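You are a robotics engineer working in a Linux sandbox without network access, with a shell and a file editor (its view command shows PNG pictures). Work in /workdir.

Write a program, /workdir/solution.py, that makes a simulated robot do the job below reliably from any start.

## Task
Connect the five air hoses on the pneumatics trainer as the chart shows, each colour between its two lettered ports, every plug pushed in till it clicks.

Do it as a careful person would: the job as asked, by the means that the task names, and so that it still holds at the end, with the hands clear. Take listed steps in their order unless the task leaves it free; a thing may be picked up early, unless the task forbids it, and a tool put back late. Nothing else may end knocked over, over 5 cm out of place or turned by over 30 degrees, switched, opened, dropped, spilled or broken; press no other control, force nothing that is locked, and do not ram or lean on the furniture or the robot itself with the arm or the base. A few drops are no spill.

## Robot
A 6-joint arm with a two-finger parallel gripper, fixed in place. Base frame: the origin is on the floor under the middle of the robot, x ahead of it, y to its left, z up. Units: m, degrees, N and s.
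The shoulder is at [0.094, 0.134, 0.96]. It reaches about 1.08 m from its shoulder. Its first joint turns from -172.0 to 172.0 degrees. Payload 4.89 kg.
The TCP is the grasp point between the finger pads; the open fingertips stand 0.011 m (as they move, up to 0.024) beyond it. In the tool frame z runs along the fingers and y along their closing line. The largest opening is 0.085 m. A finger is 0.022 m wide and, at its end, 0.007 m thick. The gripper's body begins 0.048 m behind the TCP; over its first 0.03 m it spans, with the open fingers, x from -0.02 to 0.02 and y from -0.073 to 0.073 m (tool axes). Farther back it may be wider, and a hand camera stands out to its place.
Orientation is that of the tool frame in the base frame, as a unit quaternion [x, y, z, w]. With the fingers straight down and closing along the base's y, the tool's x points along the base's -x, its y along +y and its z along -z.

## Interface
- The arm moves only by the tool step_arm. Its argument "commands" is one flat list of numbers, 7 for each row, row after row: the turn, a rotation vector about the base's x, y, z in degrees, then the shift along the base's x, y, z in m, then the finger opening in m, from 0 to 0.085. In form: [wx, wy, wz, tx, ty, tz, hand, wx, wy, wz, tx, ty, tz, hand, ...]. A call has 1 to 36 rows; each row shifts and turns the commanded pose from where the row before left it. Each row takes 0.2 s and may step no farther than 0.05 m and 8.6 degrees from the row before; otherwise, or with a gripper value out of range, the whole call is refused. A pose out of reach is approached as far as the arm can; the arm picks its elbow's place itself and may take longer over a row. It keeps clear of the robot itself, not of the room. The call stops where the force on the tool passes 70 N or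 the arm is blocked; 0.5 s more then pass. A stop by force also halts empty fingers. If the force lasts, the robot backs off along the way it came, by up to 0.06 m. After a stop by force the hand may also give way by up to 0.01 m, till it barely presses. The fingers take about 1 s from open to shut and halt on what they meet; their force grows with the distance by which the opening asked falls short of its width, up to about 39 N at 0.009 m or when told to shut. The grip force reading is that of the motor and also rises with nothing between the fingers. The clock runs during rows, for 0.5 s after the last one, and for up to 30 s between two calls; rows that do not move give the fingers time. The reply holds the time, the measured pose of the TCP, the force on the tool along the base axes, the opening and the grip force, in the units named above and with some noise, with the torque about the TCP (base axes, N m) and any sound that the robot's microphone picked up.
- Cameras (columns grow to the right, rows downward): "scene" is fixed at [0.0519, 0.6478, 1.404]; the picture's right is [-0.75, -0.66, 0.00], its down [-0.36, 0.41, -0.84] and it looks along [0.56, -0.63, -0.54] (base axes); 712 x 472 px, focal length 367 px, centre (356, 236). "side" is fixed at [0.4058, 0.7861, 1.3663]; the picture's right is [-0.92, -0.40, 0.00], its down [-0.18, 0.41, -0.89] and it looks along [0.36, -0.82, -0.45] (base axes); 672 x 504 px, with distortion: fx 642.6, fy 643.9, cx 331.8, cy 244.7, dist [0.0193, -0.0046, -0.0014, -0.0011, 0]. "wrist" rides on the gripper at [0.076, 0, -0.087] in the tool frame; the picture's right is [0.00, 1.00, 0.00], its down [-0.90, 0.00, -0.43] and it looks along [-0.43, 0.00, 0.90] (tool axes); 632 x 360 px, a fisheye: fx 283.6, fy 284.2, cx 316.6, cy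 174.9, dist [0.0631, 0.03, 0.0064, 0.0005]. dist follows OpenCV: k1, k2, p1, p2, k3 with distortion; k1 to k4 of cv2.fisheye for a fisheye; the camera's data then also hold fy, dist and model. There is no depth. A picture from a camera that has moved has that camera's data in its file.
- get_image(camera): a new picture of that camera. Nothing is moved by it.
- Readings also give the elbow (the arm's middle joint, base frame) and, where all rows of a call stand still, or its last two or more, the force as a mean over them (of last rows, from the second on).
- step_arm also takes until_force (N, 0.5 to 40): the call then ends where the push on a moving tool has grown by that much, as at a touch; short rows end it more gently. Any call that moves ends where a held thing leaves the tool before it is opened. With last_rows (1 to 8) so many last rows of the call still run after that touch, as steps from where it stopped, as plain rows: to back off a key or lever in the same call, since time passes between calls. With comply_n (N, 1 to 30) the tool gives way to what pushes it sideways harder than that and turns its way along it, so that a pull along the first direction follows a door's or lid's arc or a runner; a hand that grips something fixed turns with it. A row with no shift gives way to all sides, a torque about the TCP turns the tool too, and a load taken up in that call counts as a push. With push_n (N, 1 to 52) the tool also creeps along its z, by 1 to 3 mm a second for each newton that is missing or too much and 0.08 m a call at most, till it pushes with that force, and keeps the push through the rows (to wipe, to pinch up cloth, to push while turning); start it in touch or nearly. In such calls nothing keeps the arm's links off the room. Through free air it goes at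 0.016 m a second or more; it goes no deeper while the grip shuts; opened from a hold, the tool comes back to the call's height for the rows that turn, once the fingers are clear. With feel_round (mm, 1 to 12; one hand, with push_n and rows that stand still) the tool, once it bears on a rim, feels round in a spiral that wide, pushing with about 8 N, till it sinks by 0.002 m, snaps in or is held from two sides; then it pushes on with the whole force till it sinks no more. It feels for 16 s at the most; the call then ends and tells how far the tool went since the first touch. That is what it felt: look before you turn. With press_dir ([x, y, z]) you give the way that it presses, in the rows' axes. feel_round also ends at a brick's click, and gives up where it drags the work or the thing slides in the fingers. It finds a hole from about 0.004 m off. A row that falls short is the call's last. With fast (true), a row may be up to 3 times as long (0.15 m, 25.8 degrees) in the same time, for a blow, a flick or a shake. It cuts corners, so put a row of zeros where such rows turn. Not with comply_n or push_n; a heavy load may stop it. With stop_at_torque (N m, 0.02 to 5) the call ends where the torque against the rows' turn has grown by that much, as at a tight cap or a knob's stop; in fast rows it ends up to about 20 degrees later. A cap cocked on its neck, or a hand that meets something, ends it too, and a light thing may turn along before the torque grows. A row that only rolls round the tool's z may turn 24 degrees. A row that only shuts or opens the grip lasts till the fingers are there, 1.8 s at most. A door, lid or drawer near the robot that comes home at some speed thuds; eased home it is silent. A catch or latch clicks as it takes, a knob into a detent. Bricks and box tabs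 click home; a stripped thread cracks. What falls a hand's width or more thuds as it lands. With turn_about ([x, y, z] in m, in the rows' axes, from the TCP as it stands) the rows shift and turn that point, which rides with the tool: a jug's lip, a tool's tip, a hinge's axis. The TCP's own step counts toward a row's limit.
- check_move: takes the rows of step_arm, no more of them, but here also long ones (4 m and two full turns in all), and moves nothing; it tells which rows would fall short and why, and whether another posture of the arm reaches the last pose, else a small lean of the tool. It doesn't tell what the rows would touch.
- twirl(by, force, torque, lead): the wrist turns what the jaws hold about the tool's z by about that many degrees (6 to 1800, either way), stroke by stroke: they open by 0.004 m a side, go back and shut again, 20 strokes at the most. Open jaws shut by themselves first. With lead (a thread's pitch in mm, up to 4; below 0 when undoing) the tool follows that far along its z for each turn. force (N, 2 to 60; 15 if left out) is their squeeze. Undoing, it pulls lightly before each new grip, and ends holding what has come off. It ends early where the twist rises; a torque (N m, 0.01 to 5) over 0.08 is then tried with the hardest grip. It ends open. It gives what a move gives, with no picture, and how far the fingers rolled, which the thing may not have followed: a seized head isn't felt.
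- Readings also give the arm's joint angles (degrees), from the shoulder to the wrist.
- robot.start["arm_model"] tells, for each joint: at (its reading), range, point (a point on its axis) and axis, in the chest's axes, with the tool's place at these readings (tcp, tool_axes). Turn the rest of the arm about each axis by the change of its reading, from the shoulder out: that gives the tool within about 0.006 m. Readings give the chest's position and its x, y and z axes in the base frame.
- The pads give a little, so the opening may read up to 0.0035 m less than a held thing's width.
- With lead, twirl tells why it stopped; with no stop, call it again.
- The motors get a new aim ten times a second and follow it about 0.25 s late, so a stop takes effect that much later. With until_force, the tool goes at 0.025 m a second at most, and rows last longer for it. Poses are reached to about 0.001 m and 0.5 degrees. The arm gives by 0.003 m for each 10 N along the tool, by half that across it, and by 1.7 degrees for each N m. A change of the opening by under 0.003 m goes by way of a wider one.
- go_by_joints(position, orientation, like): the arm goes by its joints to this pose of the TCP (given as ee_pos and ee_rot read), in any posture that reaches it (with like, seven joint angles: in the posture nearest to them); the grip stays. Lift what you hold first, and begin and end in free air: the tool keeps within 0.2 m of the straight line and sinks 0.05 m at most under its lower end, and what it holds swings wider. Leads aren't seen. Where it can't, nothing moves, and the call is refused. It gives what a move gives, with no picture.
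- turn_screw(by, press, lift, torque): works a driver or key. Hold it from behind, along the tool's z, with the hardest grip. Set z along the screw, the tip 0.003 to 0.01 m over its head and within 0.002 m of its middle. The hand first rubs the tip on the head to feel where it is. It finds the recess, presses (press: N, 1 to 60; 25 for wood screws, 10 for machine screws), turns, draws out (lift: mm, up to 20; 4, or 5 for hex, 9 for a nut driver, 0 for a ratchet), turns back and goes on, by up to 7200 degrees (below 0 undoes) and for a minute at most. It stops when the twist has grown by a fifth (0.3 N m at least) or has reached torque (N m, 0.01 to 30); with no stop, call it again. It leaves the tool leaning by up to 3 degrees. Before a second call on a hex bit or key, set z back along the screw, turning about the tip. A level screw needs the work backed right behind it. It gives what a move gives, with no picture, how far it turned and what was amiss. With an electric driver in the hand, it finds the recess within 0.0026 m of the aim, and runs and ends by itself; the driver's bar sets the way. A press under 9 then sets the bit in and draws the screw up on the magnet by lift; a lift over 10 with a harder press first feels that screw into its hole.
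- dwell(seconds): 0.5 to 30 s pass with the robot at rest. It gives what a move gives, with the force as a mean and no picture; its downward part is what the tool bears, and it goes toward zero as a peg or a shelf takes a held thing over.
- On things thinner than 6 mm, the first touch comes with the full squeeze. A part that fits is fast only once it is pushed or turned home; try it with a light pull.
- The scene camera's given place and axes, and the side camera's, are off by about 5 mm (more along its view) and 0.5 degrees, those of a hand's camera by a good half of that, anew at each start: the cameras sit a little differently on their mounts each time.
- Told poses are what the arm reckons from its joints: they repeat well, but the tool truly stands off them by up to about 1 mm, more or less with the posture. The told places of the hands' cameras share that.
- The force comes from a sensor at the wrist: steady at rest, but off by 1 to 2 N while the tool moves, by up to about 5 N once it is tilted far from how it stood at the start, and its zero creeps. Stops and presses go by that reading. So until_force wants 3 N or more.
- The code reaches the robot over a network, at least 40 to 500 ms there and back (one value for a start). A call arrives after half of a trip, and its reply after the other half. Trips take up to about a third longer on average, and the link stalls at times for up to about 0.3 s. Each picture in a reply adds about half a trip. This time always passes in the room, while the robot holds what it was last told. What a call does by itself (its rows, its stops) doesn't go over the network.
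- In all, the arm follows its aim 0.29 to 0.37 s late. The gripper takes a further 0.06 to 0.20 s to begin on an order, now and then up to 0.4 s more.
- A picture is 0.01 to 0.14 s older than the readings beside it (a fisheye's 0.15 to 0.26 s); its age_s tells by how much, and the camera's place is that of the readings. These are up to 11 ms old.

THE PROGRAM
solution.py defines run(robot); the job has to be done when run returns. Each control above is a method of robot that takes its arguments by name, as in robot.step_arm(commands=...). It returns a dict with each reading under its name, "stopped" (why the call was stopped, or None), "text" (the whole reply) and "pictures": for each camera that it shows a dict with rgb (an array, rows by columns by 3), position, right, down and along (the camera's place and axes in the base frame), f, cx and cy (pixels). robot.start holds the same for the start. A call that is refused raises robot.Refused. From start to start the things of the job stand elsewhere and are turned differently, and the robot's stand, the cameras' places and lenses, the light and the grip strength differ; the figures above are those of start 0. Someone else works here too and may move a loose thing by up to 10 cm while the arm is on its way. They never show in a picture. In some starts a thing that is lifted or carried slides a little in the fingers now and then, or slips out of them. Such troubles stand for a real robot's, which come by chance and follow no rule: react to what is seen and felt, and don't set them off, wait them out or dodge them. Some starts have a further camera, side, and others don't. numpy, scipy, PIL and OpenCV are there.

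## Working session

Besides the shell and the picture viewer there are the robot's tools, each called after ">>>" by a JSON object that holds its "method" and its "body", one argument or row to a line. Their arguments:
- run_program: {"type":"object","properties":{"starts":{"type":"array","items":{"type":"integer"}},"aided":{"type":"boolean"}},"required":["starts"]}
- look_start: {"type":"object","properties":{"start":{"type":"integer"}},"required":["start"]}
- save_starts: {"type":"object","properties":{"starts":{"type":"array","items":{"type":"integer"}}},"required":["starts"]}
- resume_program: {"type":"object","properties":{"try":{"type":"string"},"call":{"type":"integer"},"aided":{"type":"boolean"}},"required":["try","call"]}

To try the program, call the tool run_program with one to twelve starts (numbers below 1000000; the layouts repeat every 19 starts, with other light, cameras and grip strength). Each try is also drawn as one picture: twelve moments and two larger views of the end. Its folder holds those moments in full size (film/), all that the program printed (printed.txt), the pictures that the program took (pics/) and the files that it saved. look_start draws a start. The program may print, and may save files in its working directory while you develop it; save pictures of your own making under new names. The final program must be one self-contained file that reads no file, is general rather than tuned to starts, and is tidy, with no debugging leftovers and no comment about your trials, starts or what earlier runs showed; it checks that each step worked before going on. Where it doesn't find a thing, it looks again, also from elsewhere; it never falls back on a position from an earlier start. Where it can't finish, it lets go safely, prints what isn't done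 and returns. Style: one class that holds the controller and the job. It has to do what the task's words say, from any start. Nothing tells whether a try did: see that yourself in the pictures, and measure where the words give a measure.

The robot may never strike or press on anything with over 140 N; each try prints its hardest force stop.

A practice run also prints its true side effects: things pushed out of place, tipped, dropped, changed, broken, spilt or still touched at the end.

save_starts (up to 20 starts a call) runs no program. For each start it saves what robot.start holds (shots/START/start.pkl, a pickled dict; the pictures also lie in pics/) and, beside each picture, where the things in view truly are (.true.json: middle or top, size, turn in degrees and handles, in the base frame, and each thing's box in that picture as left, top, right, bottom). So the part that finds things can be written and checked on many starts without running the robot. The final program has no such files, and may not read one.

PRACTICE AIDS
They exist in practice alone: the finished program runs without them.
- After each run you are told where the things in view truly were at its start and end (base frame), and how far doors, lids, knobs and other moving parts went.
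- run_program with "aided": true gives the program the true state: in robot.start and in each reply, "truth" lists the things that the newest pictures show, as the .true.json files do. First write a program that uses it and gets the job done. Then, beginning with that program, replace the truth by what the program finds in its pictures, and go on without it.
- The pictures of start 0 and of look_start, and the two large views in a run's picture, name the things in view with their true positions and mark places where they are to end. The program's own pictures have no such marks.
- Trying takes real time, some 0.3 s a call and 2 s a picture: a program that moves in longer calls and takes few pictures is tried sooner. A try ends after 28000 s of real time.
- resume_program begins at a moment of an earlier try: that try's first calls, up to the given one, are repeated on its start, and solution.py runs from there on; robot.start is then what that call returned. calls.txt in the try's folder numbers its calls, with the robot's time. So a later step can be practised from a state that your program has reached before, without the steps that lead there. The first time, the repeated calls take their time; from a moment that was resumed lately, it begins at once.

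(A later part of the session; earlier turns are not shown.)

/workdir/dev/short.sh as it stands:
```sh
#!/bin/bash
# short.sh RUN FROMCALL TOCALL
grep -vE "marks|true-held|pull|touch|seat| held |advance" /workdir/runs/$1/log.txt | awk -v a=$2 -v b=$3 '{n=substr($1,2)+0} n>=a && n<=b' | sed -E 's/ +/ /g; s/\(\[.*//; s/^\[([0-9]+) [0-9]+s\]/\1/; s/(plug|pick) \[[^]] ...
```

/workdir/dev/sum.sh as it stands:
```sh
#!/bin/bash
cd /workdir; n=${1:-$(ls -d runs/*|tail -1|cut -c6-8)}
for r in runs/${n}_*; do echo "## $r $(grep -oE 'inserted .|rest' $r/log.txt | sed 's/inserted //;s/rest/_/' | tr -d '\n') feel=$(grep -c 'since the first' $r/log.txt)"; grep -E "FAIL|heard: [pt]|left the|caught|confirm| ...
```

>>> {"method": "run_program", "body": {
  "starts": [100,101,102,103,104,105,106,107,108,109,110,111]
}}

```text
start 100: the program ran to its end; ended at 1628 s after 636 calls; force stops 0; side effects: none; picture: runs/018_start100/film.png
truly, at the start (base frame, m): red air hose middle [0.803, -0.329, 0.853]; red hose plug middle [0.708, -0.301, 0.856], turned 179.0 degrees; red hose plug middle [0.705, -0.341, 0.856], turned 153.0 degrees; yellow air hose middle [0.729, 0.242, 0.853]; yellow hose plug middle [0.632, 0.255, 0.856], turned -170.0 degrees; yellow hose plug middle [0.634, 0.215, 0.856], turned 178.0 degrees; blue air hose middle [0.751, -0.457, 0.853]; blue hose plug middle [0.665, -0.411, 0.856], turned 163.0 degrees; blue hose plug middle [0.654, -0.449, 0.856], turned -175.0 degrees; green air hose middle [0.895, 0.383, 0.853]; green hose plug middle [0.8, 0.41, 0.856], turned 119.0 degrees; green hose plug middle [0.815, 0.373, 0.856], turned -95.0 degrees; orange air hose middle [0.882, 0.199, 0.853]; orange hose plug middle [0.785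, 0.215, 0.856], turned 180.0 degrees; orange hose plug middle [0.787, 0.175, 0.856], turned 177.0 degrees
truly, at the end (base frame, m): red air hose middle [0.784, 0.117, 0.925]; red hose plug middle [0.814, 0.101, 0.921], turned -31.0 degrees; red hose plug middle [0.709, 0.107, 0.921], turned 104.0 degrees; yellow air hose middle [0.692, -0.032, 0.937]; yellow hose plug middle [0.709, 0.057, 0.922], turned 0.0 degrees; yellow hose plug middle [0.708, -0.068, 0.921], turned 110.0 degrees; blue air hose middle [0.76, -0.021, 0.987]; blue hose plug middle [0.814, 0.046, 0.921], turned 1.0 degrees; blue hose plug middle [0.708, -0.117, 0.921], turned 166.0 degrees; green air hose middle [0.782, -0.123, 0.984]; green hose plug middle [0.813, -0.058, 0.921], turned -88.0 degrees; green hose plug middle [0.708, -0.168, 0.921], turned -32.0 degrees; orange air hose middle [0.791, -0.231, 0.943]; orange hose plug middle [0.707, -0.218, 0.921], turned -124.0 degrees; orange hose plug middle [0.812, -0.188, 0.921], turned 43.0 degrees; pneumatics trainer middle [0.753, -0.063, 0.879], turned -90.0 degrees
All five hoses are connected.
filled 10 fails 0 real 2068

start 101: the program ran to its end; ended at 1787 s after 717 calls; force stops 0; side effects: none; picture: runs/018_start101/film.png
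truly, at the start (base frame, m): red air hose middle [0.851, -0.239, 0.853]; red hose plug middle [0.756, -0.212, 0.856], turned 179.0 degrees; red hose plug middle [0.754, -0.252, 0.856], turned 154.0 degrees; yellow air hose middle [0.845, 0.38, 0.853]; yellow hose plug middle [0.748, 0.4, 0.856], turned 179.0 degrees; yellow hose plug middle [0.748, 0.36, 0.856], turned 175.0 degrees; blue air hose middle [0.783, -0.288, 0.853]; blue hose plug middle [0.689, -0.26, 0.856], turned 175.0 degrees; blue hose plug middle [0.686, -0.3, 0.856], turned -164.0 degrees; green air hose middle [0.876, 0.483, 0.853]; green hose plug middle [0.777, 0.5, 0.856], turned 144.0 degrees; green hose plug middle [0.794, 0.464, 0.856], turned -80.0 degrees; orange air hose middle [0.794, 0.282, 0.853]; orange hose plug middle [0.7, 0.313, 0.856], turned 175.0 degrees; orange hose plug middle [0.696, 0.273, 0.856], turned 168.0 degrees
truly, at the end (base frame, m): red air hose middle [0.828, 0.219, 0.996]; red hose plug middle [0.862, 0.192, 0.921], turned -33.0 degrees; red hose plug middle [0.757, 0.202, 0.921], turned 103.0 degrees; yellow air hose middle [0.724, 0.063, 0.942]; yellow hose plug middle [0.754, 0.151, 0.921], turned -2.0 degrees; yellow hose plug middle [0.75, 0.027, 0.921], turned 117.0 degrees; blue air hose middle [0.795, 0.079, 0.951]; blue hose plug middle [0.747, -0.023, 0.921], turned -77.0 degrees; blue hose plug middle [0.859, 0.137, 0.921], turned 0.0 degrees; green air hose middle [0.821, -0.042, 0.983]; green hose plug middle [0.855, 0.032, 0.921], turned -80.0 degrees; green hose plug middle [0.745, -0.073, 0.921], turned -13.0 degrees; orange air hose middle [0.84, -0.144, 0.942]; orange hose plug middle [0.849, -0.098, 0.921], turned 43.0 degrees;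 orange hose plug middle [0.744, -0.123, 0.922], turned 71.0 degrees; pneumatics trainer middle [0.794, 0.03, 0.879], turned -92.0 degrees
Setback: the fingers met something beside the plug
All five hoses are connected.
filled 10 fails 1 real 2256

start 102: the program ran to its end; ended at 1141 s after 509 calls; force stops 0; side effects: none; picture: runs/018_start102/film.png
truly, at the start (base frame, m): red air hose middle [0.684, -0.201, 0.853]; red hose plug middle [0.594, -0.161, 0.856], turned 171.0 degrees; red hose plug middle [0.586, -0.2, 0.856], turned 145.0 degrees; yellow air hose middle [0.83, 0.483, 0.853]; yellow hose plug middle [0.733, 0.499, 0.857], turned -179.0 degrees; yellow hose plug middle [0.735, 0.46, 0.856], turned 176.0 degrees; blue air hose middle [0.715, -0.348, 0.853]; blue hose plug middle [0.639, -0.286, 0.856], turned 152.0 degrees; blue hose plug middle [0.62, -0.321, 0.856], turned 174.0 degrees; green air hose middle [0.674, 0.516, 0.853]; green hose plug middle [0.592, 0.555, 0.856], turned -169.0 degrees; green hose plug middle [0.584, 0.516, 0.856], turned 164.0 degrees; orange air hose middle [0.803, 0.332, 0.853]; orange hose plug middle [0.72, 0.382, 0.856], turned 162.0 degrees; orange hose plug middle [0.704, 0.345, 0.856], turned 156.0 degrees; pneumatics trainer middle [0.706, 0.089, 0.879], turned -90.0 degrees
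truly, at the end (base frame, m): red air hose middle [0.74, 0.289, 0.942]; red hose plug middle [0.66, 0.26, 0.921], turned -94.0 degrees; red hose plug middle [0.766, 0.254, 0.921], turned -30.0 degrees; yellow air hose middle [0.647, 0.121, 0.938]; yellow hose plug middle [0.661, 0.209, 0.921], turned 0.0 degrees; yellow hose plug middle [0.66, 0.084, 0.922], turned 168.0 degrees; blue air hose middle [0.709, 0.138, 0.95]; blue hose plug middle [0.766, 0.199, 0.921], turned 1.0 degrees; blue hose plug middle [0.661, 0.035, 0.921], turned 104.0 degrees; green air hose middle [0.718, 0.059, 0.941]; green hose plug middle [0.766, 0.094, 0.921], turned -149.0 degrees; green hose plug middle [0.661, -0.015, 0.921], turned -1.0 degrees; orange air hose middle [0.744, -0.079, 0.946]; orange hose plug middle [0.66, -0.066, 0.921], turned -153.0 degrees; orange hose plug middle [0.766, -0.035, 0.922], turned 46.0 degrees; pneumatics trainer middle [0.706, 0.089, 0.879], turned -90.0 degrees
All five hoses are connected.
filled 10 fails 0 real 1564

start 103: the program ran to its end; ended at 1812 s after 774 calls; force stops 0; side effects: none; picture: runs/018_start103/film.png
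truly, at the start (base frame, m): red air hose middle [0.917, -0.324, 0.853]; red hose plug middle [0.821, -0.303, 0.856], turned -177.0 degrees; red hose plug middle [0.82, -0.343, 0.856], turned 157.0 degrees; yellow air hose middle [0.895, 0.28, 0.853]; yellow hose plug middle [0.798, 0.3, 0.856], turned 179.0 degrees; yellow hose plug middle [0.798, 0.26, 0.856], turned 175.0 degrees; blue air hose middle [0.913, -0.497, 0.853]; blue hose plug middle [0.845, -0.426, 0.856], turned 145.0 degrees; blue hose plug middle [0.822, -0.459, 0.856], turned 166.0 degrees; green air hose middle [0.976, 0.376, 0.853]; green hose plug middle [0.876, 0.392, 0.856], turned 135.0 degrees; green hose plug middle [0.887, 0.354, 0.856], turned -149.0 degrees; orange air hose middle [0.895, 0.21, 0.853]; orange hose plug middle [0.798, 0.23, 0.856], turned 179.0 degrees; orange hose plug middle [0.798, 0.19, 0.856], turned 175.0 degrees
truly, at the end (base frame, m): red air hose middle [0.843, 0.095, 1.01]; red hose plug middle [0.796, 0.108, 0.921], turned -161.0 degrees; red hose plug middle [0.902, 0.108, 0.924], turned 153.0 degrees; yellow air hose middle [0.839, -0.013, 0.953]; yellow hose plug middle [0.799, 0.058, 0.921], turned 5.0 degrees; yellow hose plug middle [0.805, -0.067, 0.921], turned 123.0 degrees; blue air hose middle [0.86, -0.019, 0.942]; blue hose plug middle [0.904, 0.053, 0.922], turned 33.0 degrees; blue hose plug middle [0.807, -0.116, 0.921], turned 77.0 degrees; green air hose middle [0.891, -0.116, 0.938]; green hose plug middle [0.811, -0.166, 0.922], turned 2.0 degrees; green hose plug middle [0.909, -0.051, 0.921], turned 41.0 degrees; orange air hose middle [0.848, -0.156, 0.966]; orange hose plug middle [0.916, -0.181, 0.921], turned 79.0 degrees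; orange hose plug middle [0.812, -0.216, 0.921], turned -172.0 degrees; pneumatics trainer middle [0.85, -0.059, 0.879], turned -87.0 degrees
Setback: its plugs cannot be gripped
Setback: its plugs cannot be gripped
All five hoses are connected.
filled 10 fails 2 real 2405

start 104: the program ran to its end; ended at 1286 s after 563 calls; force stops 0; side effects: none; picture: runs/018_start104/film.png
truly, at the start (base frame, m): red air hose middle [0.736, -0.232, 0.853]; red hose plug middle [0.639, -0.214, 0.856], turned -176.0 degrees; red hose plug middle [0.64, -0.254, 0.856], turned 158.0 degrees; yellow air hose middle [0.745, 0.38, 0.853]; yellow hose plug middle [0.648, 0.4, 0.856], turned 179.0 degrees; yellow hose plug middle [0.648, 0.36, 0.856], turned 175.0 degrees; blue air hose middle [0.817, -0.345, 0.853]; blue hose plug middle [0.733, -0.295, 0.856], turned 161.0 degrees; blue hose plug middle [0.72, -0.333, 0.856], turned -178.0 degrees; green air hose middle [0.798, 0.458, 0.853]; green hose plug middle [0.703, 0.48, 0.856], turned 168.0 degrees; green hose plug middle [0.702, 0.44, 0.856], turned 166.0 degrees; orange air hose middle [0.78, 0.305, 0.853]; orange hose plug middle [0.684, 0.326, 0.856], turned -179.0 degrees; orange hose plug middle [0.684, 0.286, 0.856], turned 174.0 degrees; pneumatics trainer middle [0.68, 0.032, 0.879], turned -94.0 degrees
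truly, at the end (base frame, m): red air hose middle [0.73, 0.218, 0.99]; red hose plug middle [0.647, 0.205, 0.921], turned -78.0 degrees; red hose plug middle [0.751, 0.192, 0.921], turned -35.0 degrees; yellow air hose middle [0.679, 0.088, 0.975]; yellow hose plug middle [0.644, 0.154, 0.921], turned 176.0 degrees; yellow hose plug middle [0.635, 0.03, 0.921], turned 116.0 degrees; blue air hose middle [0.695, 0.066, 0.955]; blue hose plug middle [0.747, 0.137, 0.921], turned -3.0 degrees; blue hose plug middle [0.632, -0.02, 0.921], turned 41.0 degrees; green air hose middle [0.699, -0.003, 0.927]; green hose plug middle [0.629, -0.069, 0.922], turned 39.0 degrees; green hose plug middle [0.741, 0.033, 0.921], turned 27.0 degrees; orange air hose middle [0.705, -0.131, 0.934]; orange hose plug middle [0.625, -0.12, 0.921], turned -138.0 degrees; orange hose plug middle [0.732, -0.097, 0.921], turned 42.0 degrees; pneumatics trainer middle [0.68, 0.032, 0.879], turned -94.0 degrees
All five hoses are connected.
filled 10 fails 0 real 1783

start 105: the program ran to its end; ended at 1565 s after 643 calls; force stops 0; side effects: none; picture: runs/018_start105/film.png
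truly, at the start (base frame, m): red air hose middle [0.764, -0.182, 0.853]; red hose plug middle [0.668, -0.16, 0.856], turned -178.0 degrees; red hose plug middle [0.667, -0.2, 0.856], turned 156.0 degrees; yellow air hose middle [0.795, 0.429, 0.853]; yellow hose plug middle [0.698, 0.45, 0.856], turned 179.0 degrees; yellow hose plug middle [0.698, 0.41, 0.856], turned 175.0 degrees; blue air hose middle [0.848, -0.289, 0.853]; blue hose plug middle [0.75, -0.293, 0.856], turned -166.0 degrees; blue hose plug middle [0.76, -0.332, 0.856], turned -145.0 degrees; green air hose middle [0.841, 0.511, 0.853]; green hose plug middle [0.744, 0.523, 0.856], turned 173.0 degrees; green hose plug middle [0.747, 0.483, 0.856], turned 171.0 degrees; orange air hose middle [0.895, 0.384, 0.853]; orange hose plug middle [0.797, 0.384, 0.856], turned -167.0 degrees; orange hose plug middle [0.805, 0.345, 0.856], turned -174.0 degrees
truly, at the end (base frame, m): red air hose middle [0.805, 0.284, 0.989]; red hose plug middle [0.722, 0.263, 0.921], turned -76.0 degrees; red hose plug middle [0.827, 0.256, 0.921], turned -31.0 degrees; yellow air hose middle [0.703, 0.125, 0.938]; yellow hose plug middle [0.721, 0.212, 0.921], turned -1.0 degrees; yellow hose plug middle [0.72, 0.088, 0.923], turned 147.0 degrees; blue air hose middle [0.766, 0.142, 0.952]; blue hose plug middle [0.826, 0.201, 0.921], turned 0.0 degrees; blue hose plug middle [0.719, 0.038, 0.921], turned 105.0 degrees; green air hose middle [0.799, 0.041, 0.932]; green hose plug middle [0.719, -0.012, 0.921], turned 1.0 degrees; green hose plug middle [0.825, 0.096, 0.921], turned 30.0 degrees; orange air hose middle [0.79, -0.073, 0.993]; orange hose plug middle [0.718, -0.063, 0.921], turned -106.0 degrees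; orange hose plug middle [0.823, -0.034, 0.921], turned 28.0 degrees; pneumatics trainer middle [0.765, 0.092, 0.879], turned -91.0 degrees
Setback: its plugs cannot be gripped
All five hoses are connected.
filled 10 fails 1 real 2093

start 106: the program ran to its end; ended at 1254 s after 583 calls; force stops 0; side effects: none; picture: runs/018_start106/film.png
truly, at the start (base frame, m): red air hose middle [0.749, -0.329, 0.853]; red hose plug middle [0.652, -0.311, 0.856], turned -175.0 degrees; red hose plug middle [0.652, -0.35, 0.856], turned 159.0 degrees; yellow air hose middle [0.745, 0.28, 0.853]; yellow hose plug middle [0.648, 0.3, 0.856], turned 179.0 degrees; yellow hose plug middle [0.648, 0.26, 0.856], turned 175.0 degrees; blue air hose middle [0.793, -0.435, 0.853]; blue hose plug middle [0.707, -0.389, 0.856], turned 163.0 degrees; blue hose plug middle [0.696, -0.427, 0.856], turned -175.0 degrees; green air hose middle [0.853, 0.36, 0.853]; green hose plug middle [0.767, 0.411, 0.856], turned 95.0 degrees; green hose plug middle [0.758, 0.372, 0.856], turned 158.0 degrees; orange air hose middle [0.711, 0.206, 0.853]; orange hose plug middle [0.613, 0.219, 0.856], turned -174.0 degrees; orange hose plug middle [0.616, 0.179, 0.856], turned 179.0 degrees
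truly, at the end (base frame, m): red air hose middle [0.731, 0.126, 0.992]; red hose plug middle [0.763, 0.096, 0.921], turned -31.0 degrees; red hose plug middle [0.659, 0.103, 0.921], turned 103.0 degrees; yellow air hose middle [0.633, -0.034, 0.937]; yellow hose plug middle [0.658, 0.052, 0.921], turned 0.0 degrees; yellow hose plug middle [0.655, -0.073, 0.921], turned 149.0 degrees; blue air hose middle [0.714, -0.037, 0.988]; blue hose plug middle [0.762, 0.04, 0.921], turned 33.0 degrees; blue hose plug middle [0.654, -0.122, 0.921], turned 160.0 degrees; green air hose middle [0.716, -0.101, 0.932]; green hose plug middle [0.761, -0.064, 0.921], turned -170.0 degrees; green hose plug middle [0.654, -0.172, 0.922], turned -32.0 degrees; orange air hose middle [0.737, -0.237, 0.943]; orange hose plug middle [0.653, -0.223, 0.921], turned -123.0 degrees; orange hose plug middle [0.758, -0.194, 0.921], turned 43.0 degrees; pneumatics trainer middle [0.7, -0.068, 0.879], turned -91.0 degrees
Setback: the arm did not get there: None
All five hoses are connected.
filled 10 fails 1 real 1724

start 107: the program ran to its end; ended at 1427 s after 637 calls; force stops 0; side effects: none; picture: runs/018_start107/film.png
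truly, at the start (base frame, m): red air hose middle [0.877, -0.363, 0.853]; red hose plug middle [0.778, -0.365, 0.856], turned -164.0 degrees; red hose plug middle [0.787, -0.404, 0.857], turned -167.0 degrees; yellow air hose middle [0.883, 0.192, 0.854]; yellow hose plug middle [0.803, 0.251, 0.856], turned -103.0 degrees; yellow hose plug middle [0.787, 0.213, 0.857], turned -26.0 degrees; blue air hose middle [0.723, -0.387, 0.853]; blue hose plug middle [0.635, -0.359, 0.856], turned 139.0 degrees; blue hose plug middle [0.657, -0.392, 0.856], turned -60.0 degrees; green air hose middle [0.766, 0.268, 0.853]; green hose plug middle [0.692, 0.332, 0.856], turned 150.0 degrees; green hose plug middle [0.673, 0.297, 0.856], turned 134.0 degrees; orange air hose middle [0.782, 0.174, 0.853]; orange hose plug middle [0.683, 0.178, 0.856], turned -151.0 degrees; orange hose plug middle [0.69, 0.139, 0.856], turned 175.0 degrees; pneumatics trainer middle [0.747, -0.103, 0.879], turned -90.0 degrees
truly, at the end (base frame, m): red air hose middle [0.763, 0.058, 1.003]; red hose plug middle [0.809, 0.062, 0.922], turned -27.0 degrees; red hose plug middle [0.704, 0.068, 0.921], turned 104.0 degrees; yellow air hose middle [0.732, -0.058, 0.941]; yellow hose plug middle [0.703, 0.017, 0.921], turned 0.0 degrees; yellow hose plug middle [0.703, -0.107, 0.921], turned 70.0 degrees; blue air hose middle [0.735, -0.053, 0.944]; blue hose plug middle [0.808, 0.007, 0.921], turned 155.0 degrees; blue hose plug middle [0.703, -0.157, 0.921], turned 165.0 degrees; green air hose middle [0.786, -0.164, 0.939]; green hose plug middle [0.702, -0.207, 0.921], turned 1.0 degrees; green hose plug middle [0.808, -0.098, 0.922], turned 30.0 degrees; orange air hose middle [0.783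, -0.28, 0.975]; orange hose plug middle [0.702, -0.257, 0.921], turned -108.0 degrees; orange hose plug middle [0.807, -0.228, 0.921], turned -18.0 degrees; pneumatics trainer middle [0.747, -0.103, 0.879], turned -90.0 degrees
All five hoses are connected.
filled 10 fails 0 real 1988

start 108: the program ran to its end; ended at 2131 s after 857 calls; force stops 0; side effects: none; picture: runs/018_start108/film.png
truly, at the start (base frame, m): red air hose middle [0.946, -0.202, 0.853]; red hose plug middle [0.846, -0.198, 0.856], turned -176.0 degrees; red hose plug middle [0.857, -0.236, 0.856], turned -156.0 degrees; yellow air hose middle [0.845, 0.379, 0.853]; yellow hose plug middle [0.748, 0.4, 0.856], turned 179.0 degrees; yellow hose plug middle [0.748, 0.36, 0.856], turned 175.0 degrees; blue air hose middle [0.87, -0.336, 0.853]; blue hose plug middle [0.789, -0.28, 0.856], turned 157.0 degrees; blue hose plug middle [0.774, -0.317, 0.856], turned 178.0 degrees; green air hose middle [0.832, 0.466, 0.853]; green hose plug middle [0.74, 0.499, 0.856], turned 161.0 degrees; green hose plug middle [0.734, 0.459, 0.856], turned 159.0 degrees; orange air hose middle [0.877, 0.294, 0.853]; orange hose plug middle [0.783, 0.325, 0.856], turned 175.0 degrees; orange hose plug middle [0.779, 0.286, 0.856], turned 168.0 degrees
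truly, at the end (base frame, m): red air hose middle [0.81, 0.164, 0.969]; red hose plug middle [0.751, 0.213, 0.921], turned -72.0 degrees; red hose plug middle [0.856, 0.211, 0.922], turned -30.0 degrees; yellow air hose middle [0.745, 0.068, 0.94]; yellow hose plug middle [0.752, 0.162, 0.921], turned 1.0 degrees; yellow hose plug middle [0.756, 0.038, 0.923], turned 137.0 degrees; blue air hose middle [0.8, 0.086, 0.983]; blue hose plug middle [0.858, 0.156, 0.922], turned -177.0 degrees; blue hose plug middle [0.758, -0.012, 0.922], turned 122.0 degrees; green air hose middle [0.827, 0.011, 0.933]; green hose plug middle [0.861, 0.051, 0.922], turned 152.0 degrees; green hose plug middle [0.76, -0.061, 0.921], turned -178.0 degrees; orange air hose middle [0.824, -0.071, 0.926]; orange hose plug middle [0.762, -0.112, 0.922], turned -102.0 degrees; orange hose plug middle [0.866, -0.078, 0.921], turned 32.0 degrees; pneumatics trainer middle [0.802, 0.045, 0.879], turned -88.0 degrees
All five hoses are connected.
filled 10 fails 0 real 2579

start 109: the program ran to its end; ended at 1730 s after 756 calls; force stops 0; side effects: ell was pushed out of place; picture: runs/018_start109/film.png
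truly, at the start (base frame, m): red air hose middle [0.844, -0.375, 0.853]; red hose plug middle [0.746, -0.37, 0.856], turned -167.0 degrees; red hose plug middle [0.752, -0.409, 0.857], turned -170.0 degrees; yellow air hose middle [0.795, 0.23, 0.853]; yellow hose plug middle [0.698, 0.25, 0.856], turned 179.0 degrees; yellow hose plug middle [0.698, 0.21, 0.856], turned 175.0 degrees; blue air hose middle [0.754, -0.429, 0.853]; blue hose plug middle [0.666, -0.387, 0.856], turned 116.0 degrees; blue hose plug middle [0.678, -0.425, 0.856], turned -85.0 degrees; green air hose middle [0.754, 0.299, 0.853]; green hose plug middle [0.671, 0.352, 0.856], turned 148.0 degrees; green hose plug middle [0.657, 0.314, 0.856], turned 146.0 degrees; orange air hose middle [0.798, 0.151, 0.853]; orange hose plug middle [0.702, 0.173, 0.856], turned -179.0 degrees; orange hose plug middle [0.701, 0.133, 0.856], turned 173.0 degrees; pneumatics trainer middle [0.74, -0.109, 0.879], turned -94.0 degrees
truly, at the end (base frame, m): red air hose middle [0.791, 0.086, 0.973]; red hose plug middle [0.707, 0.064, 0.921], turned -109.0 degrees; red hose plug middle [0.812, 0.051, 0.921], turned -33.0 degrees; yellow air hose middle [0.661, -0.033, 0.977]; yellow hose plug middle [0.704, 0.014, 0.921], turned -4.0 degrees; yellow hose plug middle [0.694, -0.111, 0.922], turned 26.0 degrees; blue air hose middle [0.756, -0.071, 0.95]; blue hose plug middle [0.691, -0.16, 0.921], turned 170.0 degrees; blue hose plug middle [0.808, -0.004, 0.921], turned 116.0 degrees; green air hose middle [0.771, -0.167, 0.934]; green hose plug middle [0.687, -0.21, 0.921], turned -4.0 degrees; green hose plug middle [0.8, -0.109, 0.922], turned 25.0 degrees; orange air hose middle [0.759, -0.258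, 0.93]; orange hose plug middle [0.79, -0.238, 0.921], turned 40.0 degrees; orange hose plug middle [0.683, -0.26, 0.922], turned 139.0 degrees; pneumatics trainer middle [0.74, -0.109, 0.879], turned -94.0 degrees
Setback: the plug has slid in the fingers
All five hoses are connected.
filled 10 fails 1 real 2256

start 110: the program ran to its end; ended at 1256 s after 497 calls; force stops 0; side effects: none; picture: runs/018_start110/film.png
truly, at the start (base frame, m): red air hose middle [0.715, -0.218, 0.853]; red hose plug middle [0.616, -0.217, 0.856], turned -162.0 degrees; red hose plug middle [0.625, -0.256, 0.856], turned -171.0 degrees; yellow air hose middle [0.816, 0.417, 0.854]; yellow hose plug middle [0.72, 0.399, 0.856], turned -92.0 degrees; yellow hose plug middle [0.736, 0.355, 0.857], turned 24.0 degrees; blue air hose middle [0.801, -0.293, 0.853]; blue hose plug middle [0.706, -0.318, 0.856], turned -154.0 degrees; blue hose plug middle [0.724, -0.354, 0.856], turned -132.0 degrees; green air hose middle [0.697, 0.442, 0.853]; green hose plug middle [0.6, 0.452, 0.856], turned 5.0 degrees; green hose plug middle [0.604, 0.412, 0.856], turned 7.0 degrees; orange air hose middle [0.758, 0.358, 0.853]; orange hose plug middle [0.663, 0.331, 0.856], turned 166.0 degrees; orange hose plug middle [0.682, 0.295, 0.856], turned -170.0 degrees
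truly, at the end (base frame, m): red air hose middle [0.722, 0.196, 1.004]; red hose plug middle [0.765, 0.19, 0.921], turned -33.0 degrees; red hose plug middle [0.66, 0.198, 0.921], turned 102.0 degrees; yellow air hose middle [0.697, 0.08, 0.971]; yellow hose plug middle [0.654, 0.024, 0.922], turned -62.0 degrees; yellow hose plug middle [0.658, 0.148, 0.921], turned -2.0 degrees; blue air hose middle [0.7, 0.077, 0.95]; blue hose plug middle [0.653, -0.026, 0.921], turned -76.0 degrees; blue hose plug middle [0.763, 0.135, 0.921], turned 0.0 degrees; green air hose middle [0.733, -0.03, 0.934]; green hose plug middle [0.651, -0.076, 0.921], turned 0.0 degrees; green hose plug middle [0.759, 0.03, 0.922], turned 26.0 degrees; orange air hose middle [0.732, -0.141, 0.941]; orange hose plug middle [0.649, -0.127, 0.922], turned -138.0 degrees; orange hose plug middle [0.756, -0.1, 0.921], turned 41.0 degrees; pneumatics trainer middle [0.699, 0.027, 0.879], turned -92.0 degrees
All five hoses are connected.
filled 10 fails 0 real 1593

start 111: the program ran to its end; ended at 1514 s after 624 calls; force stops 0; side effects: none; picture: runs/018_start111/film.png
truly, at the start (base frame, m): red air hose middle [0.773, -0.422, 0.853]; red hose plug middle [0.696, -0.361, 0.856], turned 156.0 degrees; red hose plug middle [0.678, -0.396, 0.856], turned 131.0 degrees; yellow air hose middle [0.795, 0.229, 0.853]; yellow hose plug middle [0.698, 0.25, 0.856], turned 179.0 degrees; yellow hose plug middle [0.698, 0.21, 0.856], turned 175.0 degrees; blue air hose middle [0.871, -0.542, 0.853]; blue hose plug middle [0.801, -0.474, 0.856], turned 148.0 degrees; blue hose plug middle [0.779, -0.508, 0.856], turned 169.0 degrees; green air hose middle [0.819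, 0.336, 0.853]; green hose plug middle [0.721, 0.353, 0.856], turned 145.0 degrees; green hose plug middle [0.739, 0.318, 0.856], turned -76.0 degrees; orange air hose middle [0.749, 0.149, 0.853]; orange hose plug middle [0.653, 0.173, 0.856], turned 179.0 degrees; orange hose plug middle [0.652, 0.133, 0.856], turned 172.0 degrees; pneumatics trainer middle [0.754, -0.114, 0.879], turned -92.0 degrees
truly, at the end (base frame, m): red air hose middle [0.787, 0.042, 0.99]; red hose plug middle [0.715, 0.058, 0.922], turned 12.0 degrees; red hose plug middle [0.821, 0.048, 0.922], turned 118.0 degrees; yellow air hose middle [0.704, -0.048, 0.922]; yellow hose plug middle [0.714, 0.007, 0.921], turned 29.0 degrees; yellow hose plug middle [0.709, -0.118, 0.921], turned 62.0 degrees; blue air hose middle [0.777, -0.087, 0.983]; blue hose plug middle [0.818, -0.007, 0.921], turned -2.0 degrees; blue hose plug middle [0.707, -0.167, 0.921], turned 164.0 degrees; green air hose middle [0.767, -0.198, 0.972]; green hose plug middle [0.815, -0.111, 0.922], turned -61.0 degrees; green hose plug middle [0.706, -0.217, 0.921], turned 150.0 degrees; orange air hose middle [0.793, -0.287, 0.97]; orange hose plug middle [0.81, -0.241, 0.921], turned 43.0 degrees; orange hose plug middle [0.705, -0.267, 0.922], turned 73.0 degrees; pneumatics trainer middle [0.754, -0.114, 0.879], turned -92.0 degrees
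truly, parts that move: lid stopper turns from 0 (shut) to 80 (open) degrees: 0 at the start, 0 to 0 on the way, 0 at the end
All five hoses are connected.
filled 10 fails 0 real 2046
```

```bash
cd /workdir && dev/sum.sh 018
```

```text
## runs/018_start100 __J____CB_H_DKFGAE feel=0
[616 1584s] confirm 0.6666666666666666 6
[636 1627s] inspect [0.0008 0.0003 0.0001 0.0449] 23
## runs/018_start101 __JCB__HDK___FGAE feel=0
[520 1294s] !!! FAIL advance the fingers met something beside the plug
[717 1786s] inspect [0.001  0.     0.0005 0.1921] 24
## runs/018_start102 _JC_BHDK_FGAE feel=0
[509 1141s] inspect [0.0006 0.0003 0.0001 0.151 ] 23
## runs/018_start103 ____JC_BH_DK_FG_AE feel=1
[648 1529s] !!! FAIL advance its plugs cannot be gripped
[663 1553s] !!! FAIL advance its plugs cannot be gripped
[753 1772s] confirm 0.5 6
[774 1812s] inspect [0.0007 0.0002 0.0002 0.0748] 20
## runs/018_start104 __JC__BH_DKFGAE feel=0
[544 1250s] confirm 0.6666666666666666 6
[563 1285s] inspect [0.0004 0.0003 0.0004 0.0415] 22
## runs/018_start105 __JC_BH___DKFGAE feel=0
[295 707s] !!! FAIL advance its plugs cannot be gripped
[643 1564s] inspect [ 0.0006  0.0001 -0.0003  0.0076] 23
## runs/018_start106 ___JC__BHDK_FGAE feel=0
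[416 902s] !!! FAIL advance the arm did not get there: None
[583 1254s] inspect [0.0008 0.     0.0002 0.0391] 19
## runs/018_start107 _JC___BH__DKFGAE feel=0
[125 273s]    > ['heard: thud'] [-0.1, 0.5, -1.1]
[637 1426s] inspect [0.0007 0.0003 0.0003 0.086 ] 22
## runs/018_start108 ___JC__B______DKFG_A_E____H feel=0
[369 915s]    > ['heard: thud'] [0.4, -1.0, 0.4]
[857 2131s] inspect [ 0.0004 -0.0003  0.0004  0.1508] 23
## runs/018_start109 _JC______BH__DKF_G_AE feel=0
[594 1345s] !!! FAIL advance the plug has slid in the fingers
[756 1730s] inspect [0.0004 0.     0.0004 0.0879] 21
## runs/018_start110 _JC_BHDKFGAE feel=1
[497 1255s] inspect [ 0.0003 -0.      0.0004  0.0534] 22
## runs/018_start111 ___JC__B_H_DKFGAE feel=3
[624 1513s] inspect [-0.0002  0.     -0.0006  0.0687] 19
```

View /workdir/runs/018_start109/film.png

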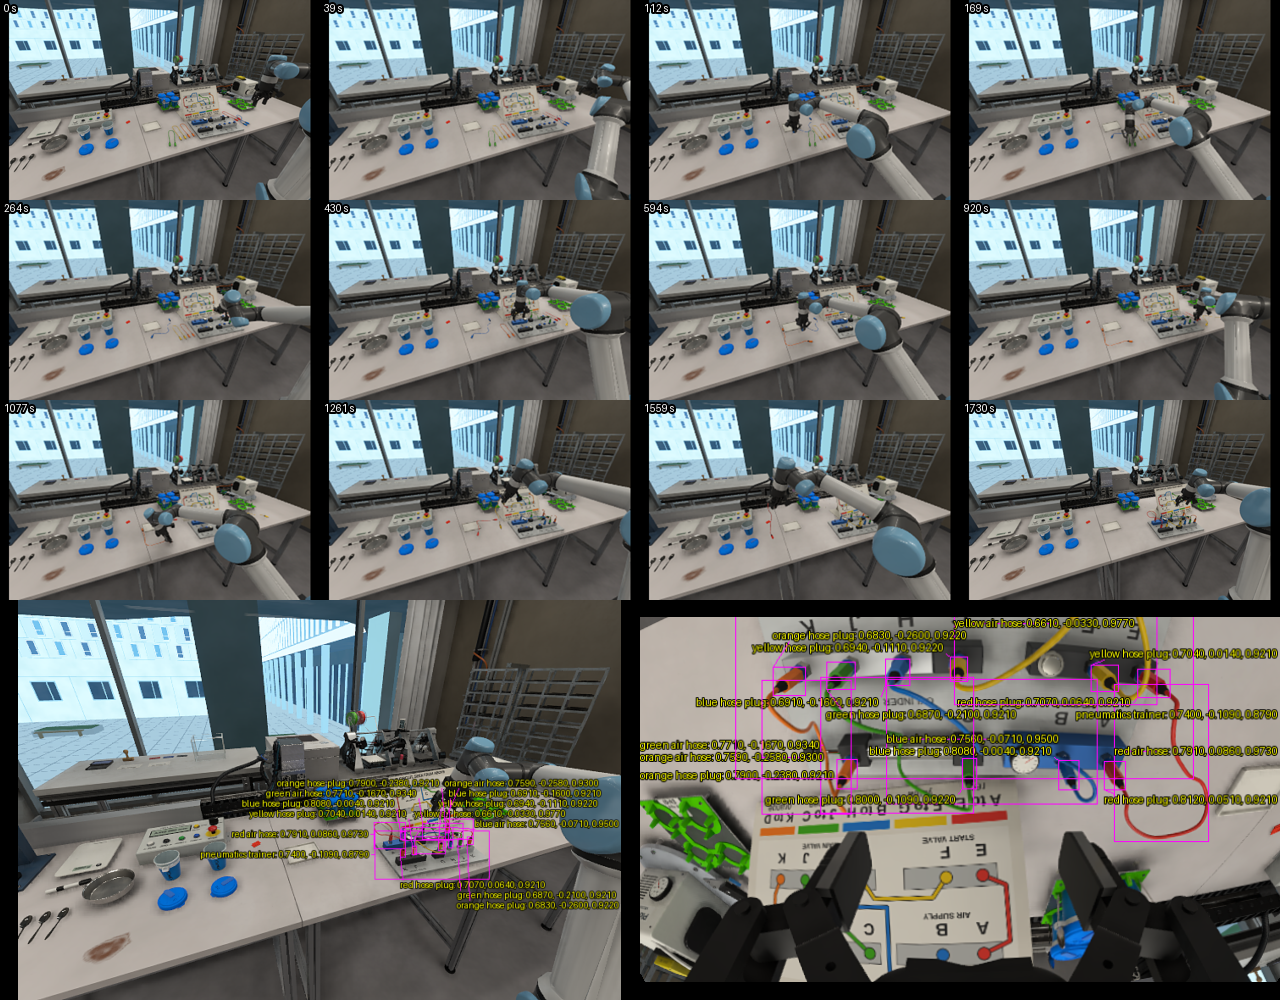

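```bash
cd /workdir && ls runs/018_start109/film && cat dev/m.py && cat dev/top.py && dev/short.sh 018_start109 0 800 | grep -E "rest|tail|aside|inserted|FAIL|draw"
```

```text
00_0s.png
01_39s.png
02_112s.png
03_169s.png
04_264s.png
05_430s.png
06_594s.png
07_920s.png
08_1077s.png
09_1261s.png
10_1559s.png
11_1730s.png
import sys,cv2,pickle,numpy as np
def load(f):
    if f.endswith('.pkl'): return cv2.cvtColor(pickle.load(open(f,'rb'))['rgb'],cv2.COLOR_RGB2BGR)
    return cv2.imread(f)
def mont(ims,cols,out):
    h=max(i.shape[0] for i in ims); w=max(i.shape[1] for i in ims); rows=-(-len(ims)//cols)
    M=np.zeros((rows*h,cols*w,3),np.uint8)
    for k,i in enumerate(ims): M[k//cols*h:k//cols*h+i.shape[0],k%cols*w:k%cols*w+i.shape[1]]=i
    cv2.imwrite(out,M)
if __name__=='__main__':
    cols=int(sys.argv[1]); sc=float(sys.argv[2]); fs=sys.argv[3:]; crop=None
    if ',' in fs[0]: crop=list(map(int,fs[0].split(','))); fs=fs[1:]
    ims=[]
    for f in fs:
        i=load(f)
        if crop: i=i[crop[1]:crop[3],crop[0]:crop[2]]
        i=cv2.resize(i,None,fx=sc,fy=sc,interpolation=cv2.INTER_CUBIC if sc>1 else cv2.INTER_AREA)
        cv2.putText(i,f.split('/')[-1][:-4],(3,13),0,0.45,(0,255,255),1); ims.append(i)
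    mont(ims,cols,'/workdir/v/m.png')
import pickle,glob,sys,re,os
for f in sorted(glob.glob('/workdir/dev/src/[a-d]_*.py')): exec(compile(open(f).read(),f,'exec'))
sys.path.insert(0,'/workdir/dev'); from m import mont
np.set_printoptions(precision=3,suppress=True,linewidth=200)
class R:
    class Refused(Exception): pass
def load(run,lo=0,hi=None):
    L=open(run+'/log.txt').readline(); b=re.findall(r'\[([^]]*)\]',L); n=int(b[0].split()[0])
    r=R(); k=int(run.split('start')[1]); r.start=pickle.load(open(f'/workdir/shots/{k if os.path.exists(f"/workdir/shots/{k}") else k%19}/start.pkl','rb')); j=HoseJob(r); j.log=lambda *a:None
    j.trainer=np.array(b[1].split(),float); j.mount=np.array(b[2].split(),float); j.table=j.trainer[2]; j.circuit=eval(L[L.index('{'):]); j.start_map()
    ax=turn(Z,j.trainer[3]); j.chart=[make_box(j.on_trainer(0.135,0,0),ax@turn(Y,30),(-0.006,0.02),(-0.218,0.218),(0,0.325))]
    V=[make_view(pickle.load(open(f,'rb')),j.mount) for f in sorted(glob.glob(run+'/c*wr.pkl')) if lo<=int(f[-9:-6])<=(hi or n)]
    return j,V
def mosaic(j,V,s=0.003):
    xs=np.arange(0.33,-0.27,-s); ys=np.arange(0.75,-0.65,-s); G=np.stack(np.meshgrid(xs,ys,indexing='ij'),-1); G=np.dstack([G,np.zeros(G.shape[:2])])@turn(Z,j.trainer[3]).T+j.trainer[:3]
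    im=np.zeros(G.shape); best=np.full(G.shape[:2],-1.)
    for v in V:
        q=in_sight(v,G)*unit(v.origin-G)[...,2]; px=project(v,G); c=np.dstack([sample(v.rgb[...,k],px) for k in (2,1,0)]); m=(q>best)&(q>0); im[m]=c[m]; best[m]=q[m]
    return np.ascontiguousarray((np.clip(im,0,1)*255).astype(np.uint8)), lambda p:(int((0.75-j.from_trainer(p)[1])/s),int((0.33-j.from_trainer(p)[0])/s))
if __name__=='__main__':
    ims=[]
    for run in sys.argv[1:]:
        j,V=load(run); im,px=mosaic(j,V,0.0033); cv2.putText(im,run.split('start')[1],(3,15),0,.5,(0,255,255),1); ims.append(im)
    mont(ims,3,'/workdir/v/m.png')
35 aside blue
46 rest [0. 0.565 0.006] [-0.581 0.813 0. ]
82 tail J [-0.045 -0.31 0.006]
102 inserted J
131 inserted C
148 aside yellow
159 rest [-0.06 -0.29 0.006] [-0.096 0.995 0. ]
185 aside orange
196 rest [-0.08 0.44 0.006] [-0.250 -0.968 0. ]
226 rest [0. 0.515 0.006] [-0.713 0.700 0. ]
256 rest [0. 0.49 0.006] [-0.713 0.700 0. ]
284 rest [0.08 0.29 0.006] [ 0.267 -0.963 0. ]
311 rest [0.02 0.29 0.006] [ 0.096 -0.995 0. ]
338 tail B [0.006 0.308 0.006]
358 inserted B
387 inserted H
404 aside red
415 rest [0.02 0.515 0.006] [-0.581 0.813 0. ]
440 aside yellow
452 rest [ 0. -0.59 0.006] [-0.078 -0.996 0. ]
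479 tail D [-0.042 -0.302 0.006]
499 inserted D
527 inserted K
554 tail F [-0.009 0.321 0.006]
575 inserted F
595 rest [-0. 0.31 0.006] [0.305 0.952 0. ]
640 inserted G
670 rest [-0.04 0.415 0.006] [-0.078 -0.996 0. ]
670 draw [0.934 0.334 0.929] -89.114 -20.0 -10
698 tail A [0.006 0.363 0.006]
718 inserted A
749 inserted E
```

```bash
cd /workdir && python3 dev/m.py 3 2.0 250,200,470,360 runs/018_start109/film/{00,04,05,06,07,08,09,10,11}*.png
```

```text
(no output)
```

View /workdir/v/m.png

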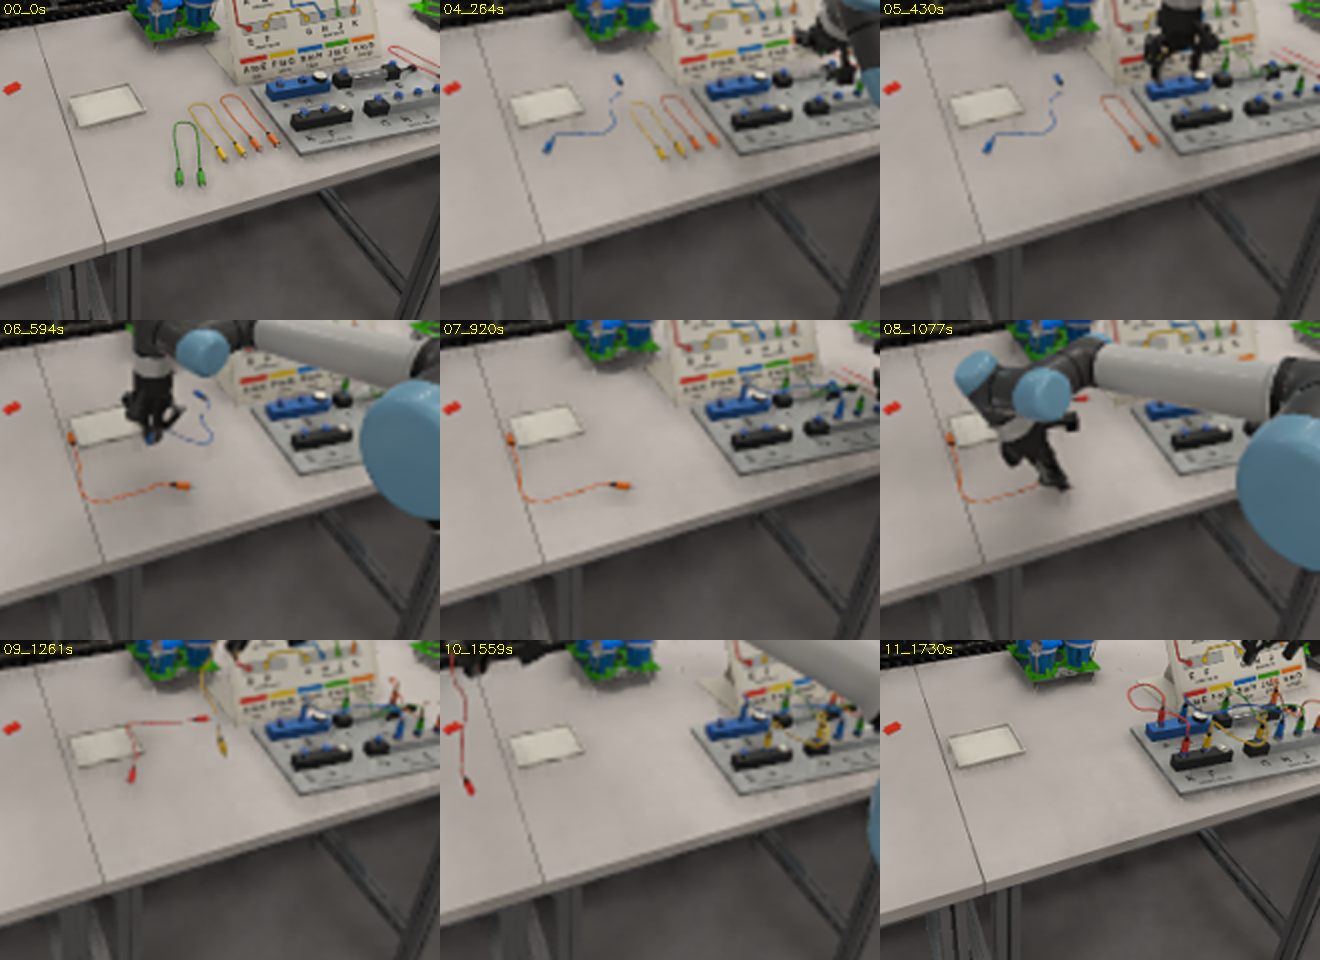

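```bash
cd /workdir && ls runs/018_start109/c{5,6}*.pkl | xargs -n1 basename | tr '\n' ' '; awk '{n=substr($1,2)+0} n>=527 && n<=700' runs/018_start109/log.txt | cut -c1-200
```

```text
c500si.pkl c502wr.pkl c504wr.pkl c506wr.pkl c514wr.pkl c517wr.pkl c528si.pkl c530wr.pkl c532wr.pkl c534wr.pkl c536wr.pkl c538wr.pkl c540wr.pkl c542wr.pkl c544wr.pkl c546wr.pkl c548wr.pkl c550wr.pkl c557wr.pkl c561wr.pkl c564wr.pkl c576si.pkl c578wr.pkl c580wr.pkl c582wr.pkl c591wr.pkl c594wr.pkl c595si.pkl c604wr.pkl c606wr.pkl c608wr.pkl c610wr.pkl c612wr.pkl c614wr.pkl c616wr.pkl c618wr.pkl c627wr.pkl c630wr.pkl c641si.pkl c643wr.pkl c645wr.pkl c647wr.pkl c649wr.pkl c651wr.pkl c653wr.pkl c655wr.pkl c657wr.pkl c659wr.pkl c661wr.pkl c663wr.pkl c665wr.pkl c674wr.pkl c682wr.pkl c684wr.pkl c686wr.pkl c688wr.pkl c690wr.pkl c692wr.pkl c694wr.pkl [527 1196s] inserted K
[528 1196s] === advance yellow JCBHDK real 1575
[548 1233s] plug [ 0.715  -0.4356  0.8576] [-0.4382  0.8789 -0.1886] 1.07 local [ 0.001 -0.327  0.008] 
[548 1233s] pick [ 0.715  -0.4356  0.8576] [35.      1.      0.      0.0055  0.0055] lead 0.0 0.03 pinch 0.0
[554 1246s] held [-0.0014  0.      0.0245] 0.015 43.6
[554 1246s] tail F [-0.0094  0.3219  0.0065]
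[564 1278s] marks [array([ 0. , -0.2, -0.2]), array([-0.1, -0.1, -0.2])]
[566 1285s] touch 0.0057 [ 1.6 -0.2  1.4]
[567 1288s] pushed [ 0.0002  0.0001 -0.0097] [ 1.   0.5 19.5] 1
[571 1293s] pull [ 3.5 -1.2 -4.5] 0.0097
[575 1306s] inserted F
[576 1306s] === advance yellow JCBHDKF real 1709
[580 1313s] plug [0.7581 0.2068 0.8559] [-0.3897  0.9209  0.    ] 1.1 local [-0.006  0.317  0.006] 
[580 1313s] pick [0.7581 0.2068 0.8559] [45.      1.      0.      0.0055  0.0055] lead 0.0 0.03 pinch 0.0
[587 1328s] held [-0.0036  0.      0.0237] 0.015 43.4
[594 1345s] marks [array([-3.6, -3.6, -3.4]), array([-3.3, -3.2, -3.1])]
[594 1345s] !!! FAIL advance the plug has slid in the fingers
[595 1345s] rest [-0.      0.31    0.0065] [0.3058 0.9521 0.    ]
[602 1396s] === advance yellow JCBHDKF real 1865
[616 1423s] plug [0.7008 0.135  0.8559] [ 0.8191 -0.5737  0.    ] 1.09 local [-0.058  0.241  0.006] 
[616 1423s] pick [0.7008 0.135  0.8559] [45.      1.      0.      0.0055  0.0055] lead 0.0 0.03 pinch 0.0
[623 1440s] held [-0.0033  0.      0.0242] 0.0133 43.5
[630 1457s] marks [array([-0.3, -0.2,  0.6]), array([-0.6, -0.4,  0.4])]
[632 1464s] touch 0.0067 [0.8 0.2 1.2]
[633 1467s] pushed [ 0.0003  0.0001 -0.0108] [ 0.1  0.6 20.3] 1
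[636 1471s] pull [-0.5  0.1 -3. ] 0.0108
[640 1483s] inserted G
[641 1483s] === advance red JCBHDKFG real 1974
[663 1519s] plug [0.9366 0.1763 0.8559] [-0.1448 -0.9895 -0.    ] 1.1 local [0.174 0.3   0.006] 
[663 1519s] pick [0.9366 0.1763 0.8559] [ 0.      1.      0.     -0.008   0.0055] lead 0.0 0.03 pinch 0.0
[670 1540s] held [-0.0085  0.      0.0186] 0.015 43.9
[670 1540s] rest [-0.04    0.415   0.0065] [-0.0781 -0.9969  0.    ]
[670 1540s] draw [0.9344 0.3343 0.9294] -89.11433298050962 -20.0 -10
[680 1575s] === advance red JCBHDKFG real 2074
[692 1593s] plug [0.7341 0.3074 0.8574] [-0.3974 -0.887  -0.2352] 1.07 local [-0.038  0.415  0.008] 
[692 1593s] pick [0.7341 0.3074 0.8574] [45.      1.      0.      0.0055  0.0055] lead 0.0 0.03 pinch 0.0
[698 1606s] held [-0.0038  0.      0.0246] 0.015 43.8
[698 1606s] tail A [0.0069 0.363  0.0065]
```

```bash
cd /workdir && r=runs/018_start109; python3 dev/m.py 3 0.7 $r/c576si.pkl $r/c595si.pkl $r/c641si.pkl $r/c594wr.pkl $r/c604wr.pkl $r/c663wr.pkl $r/c665wr.pkl $r/c674wr.pkl $r/c688wr.pkl
```

```text
(no output)
```

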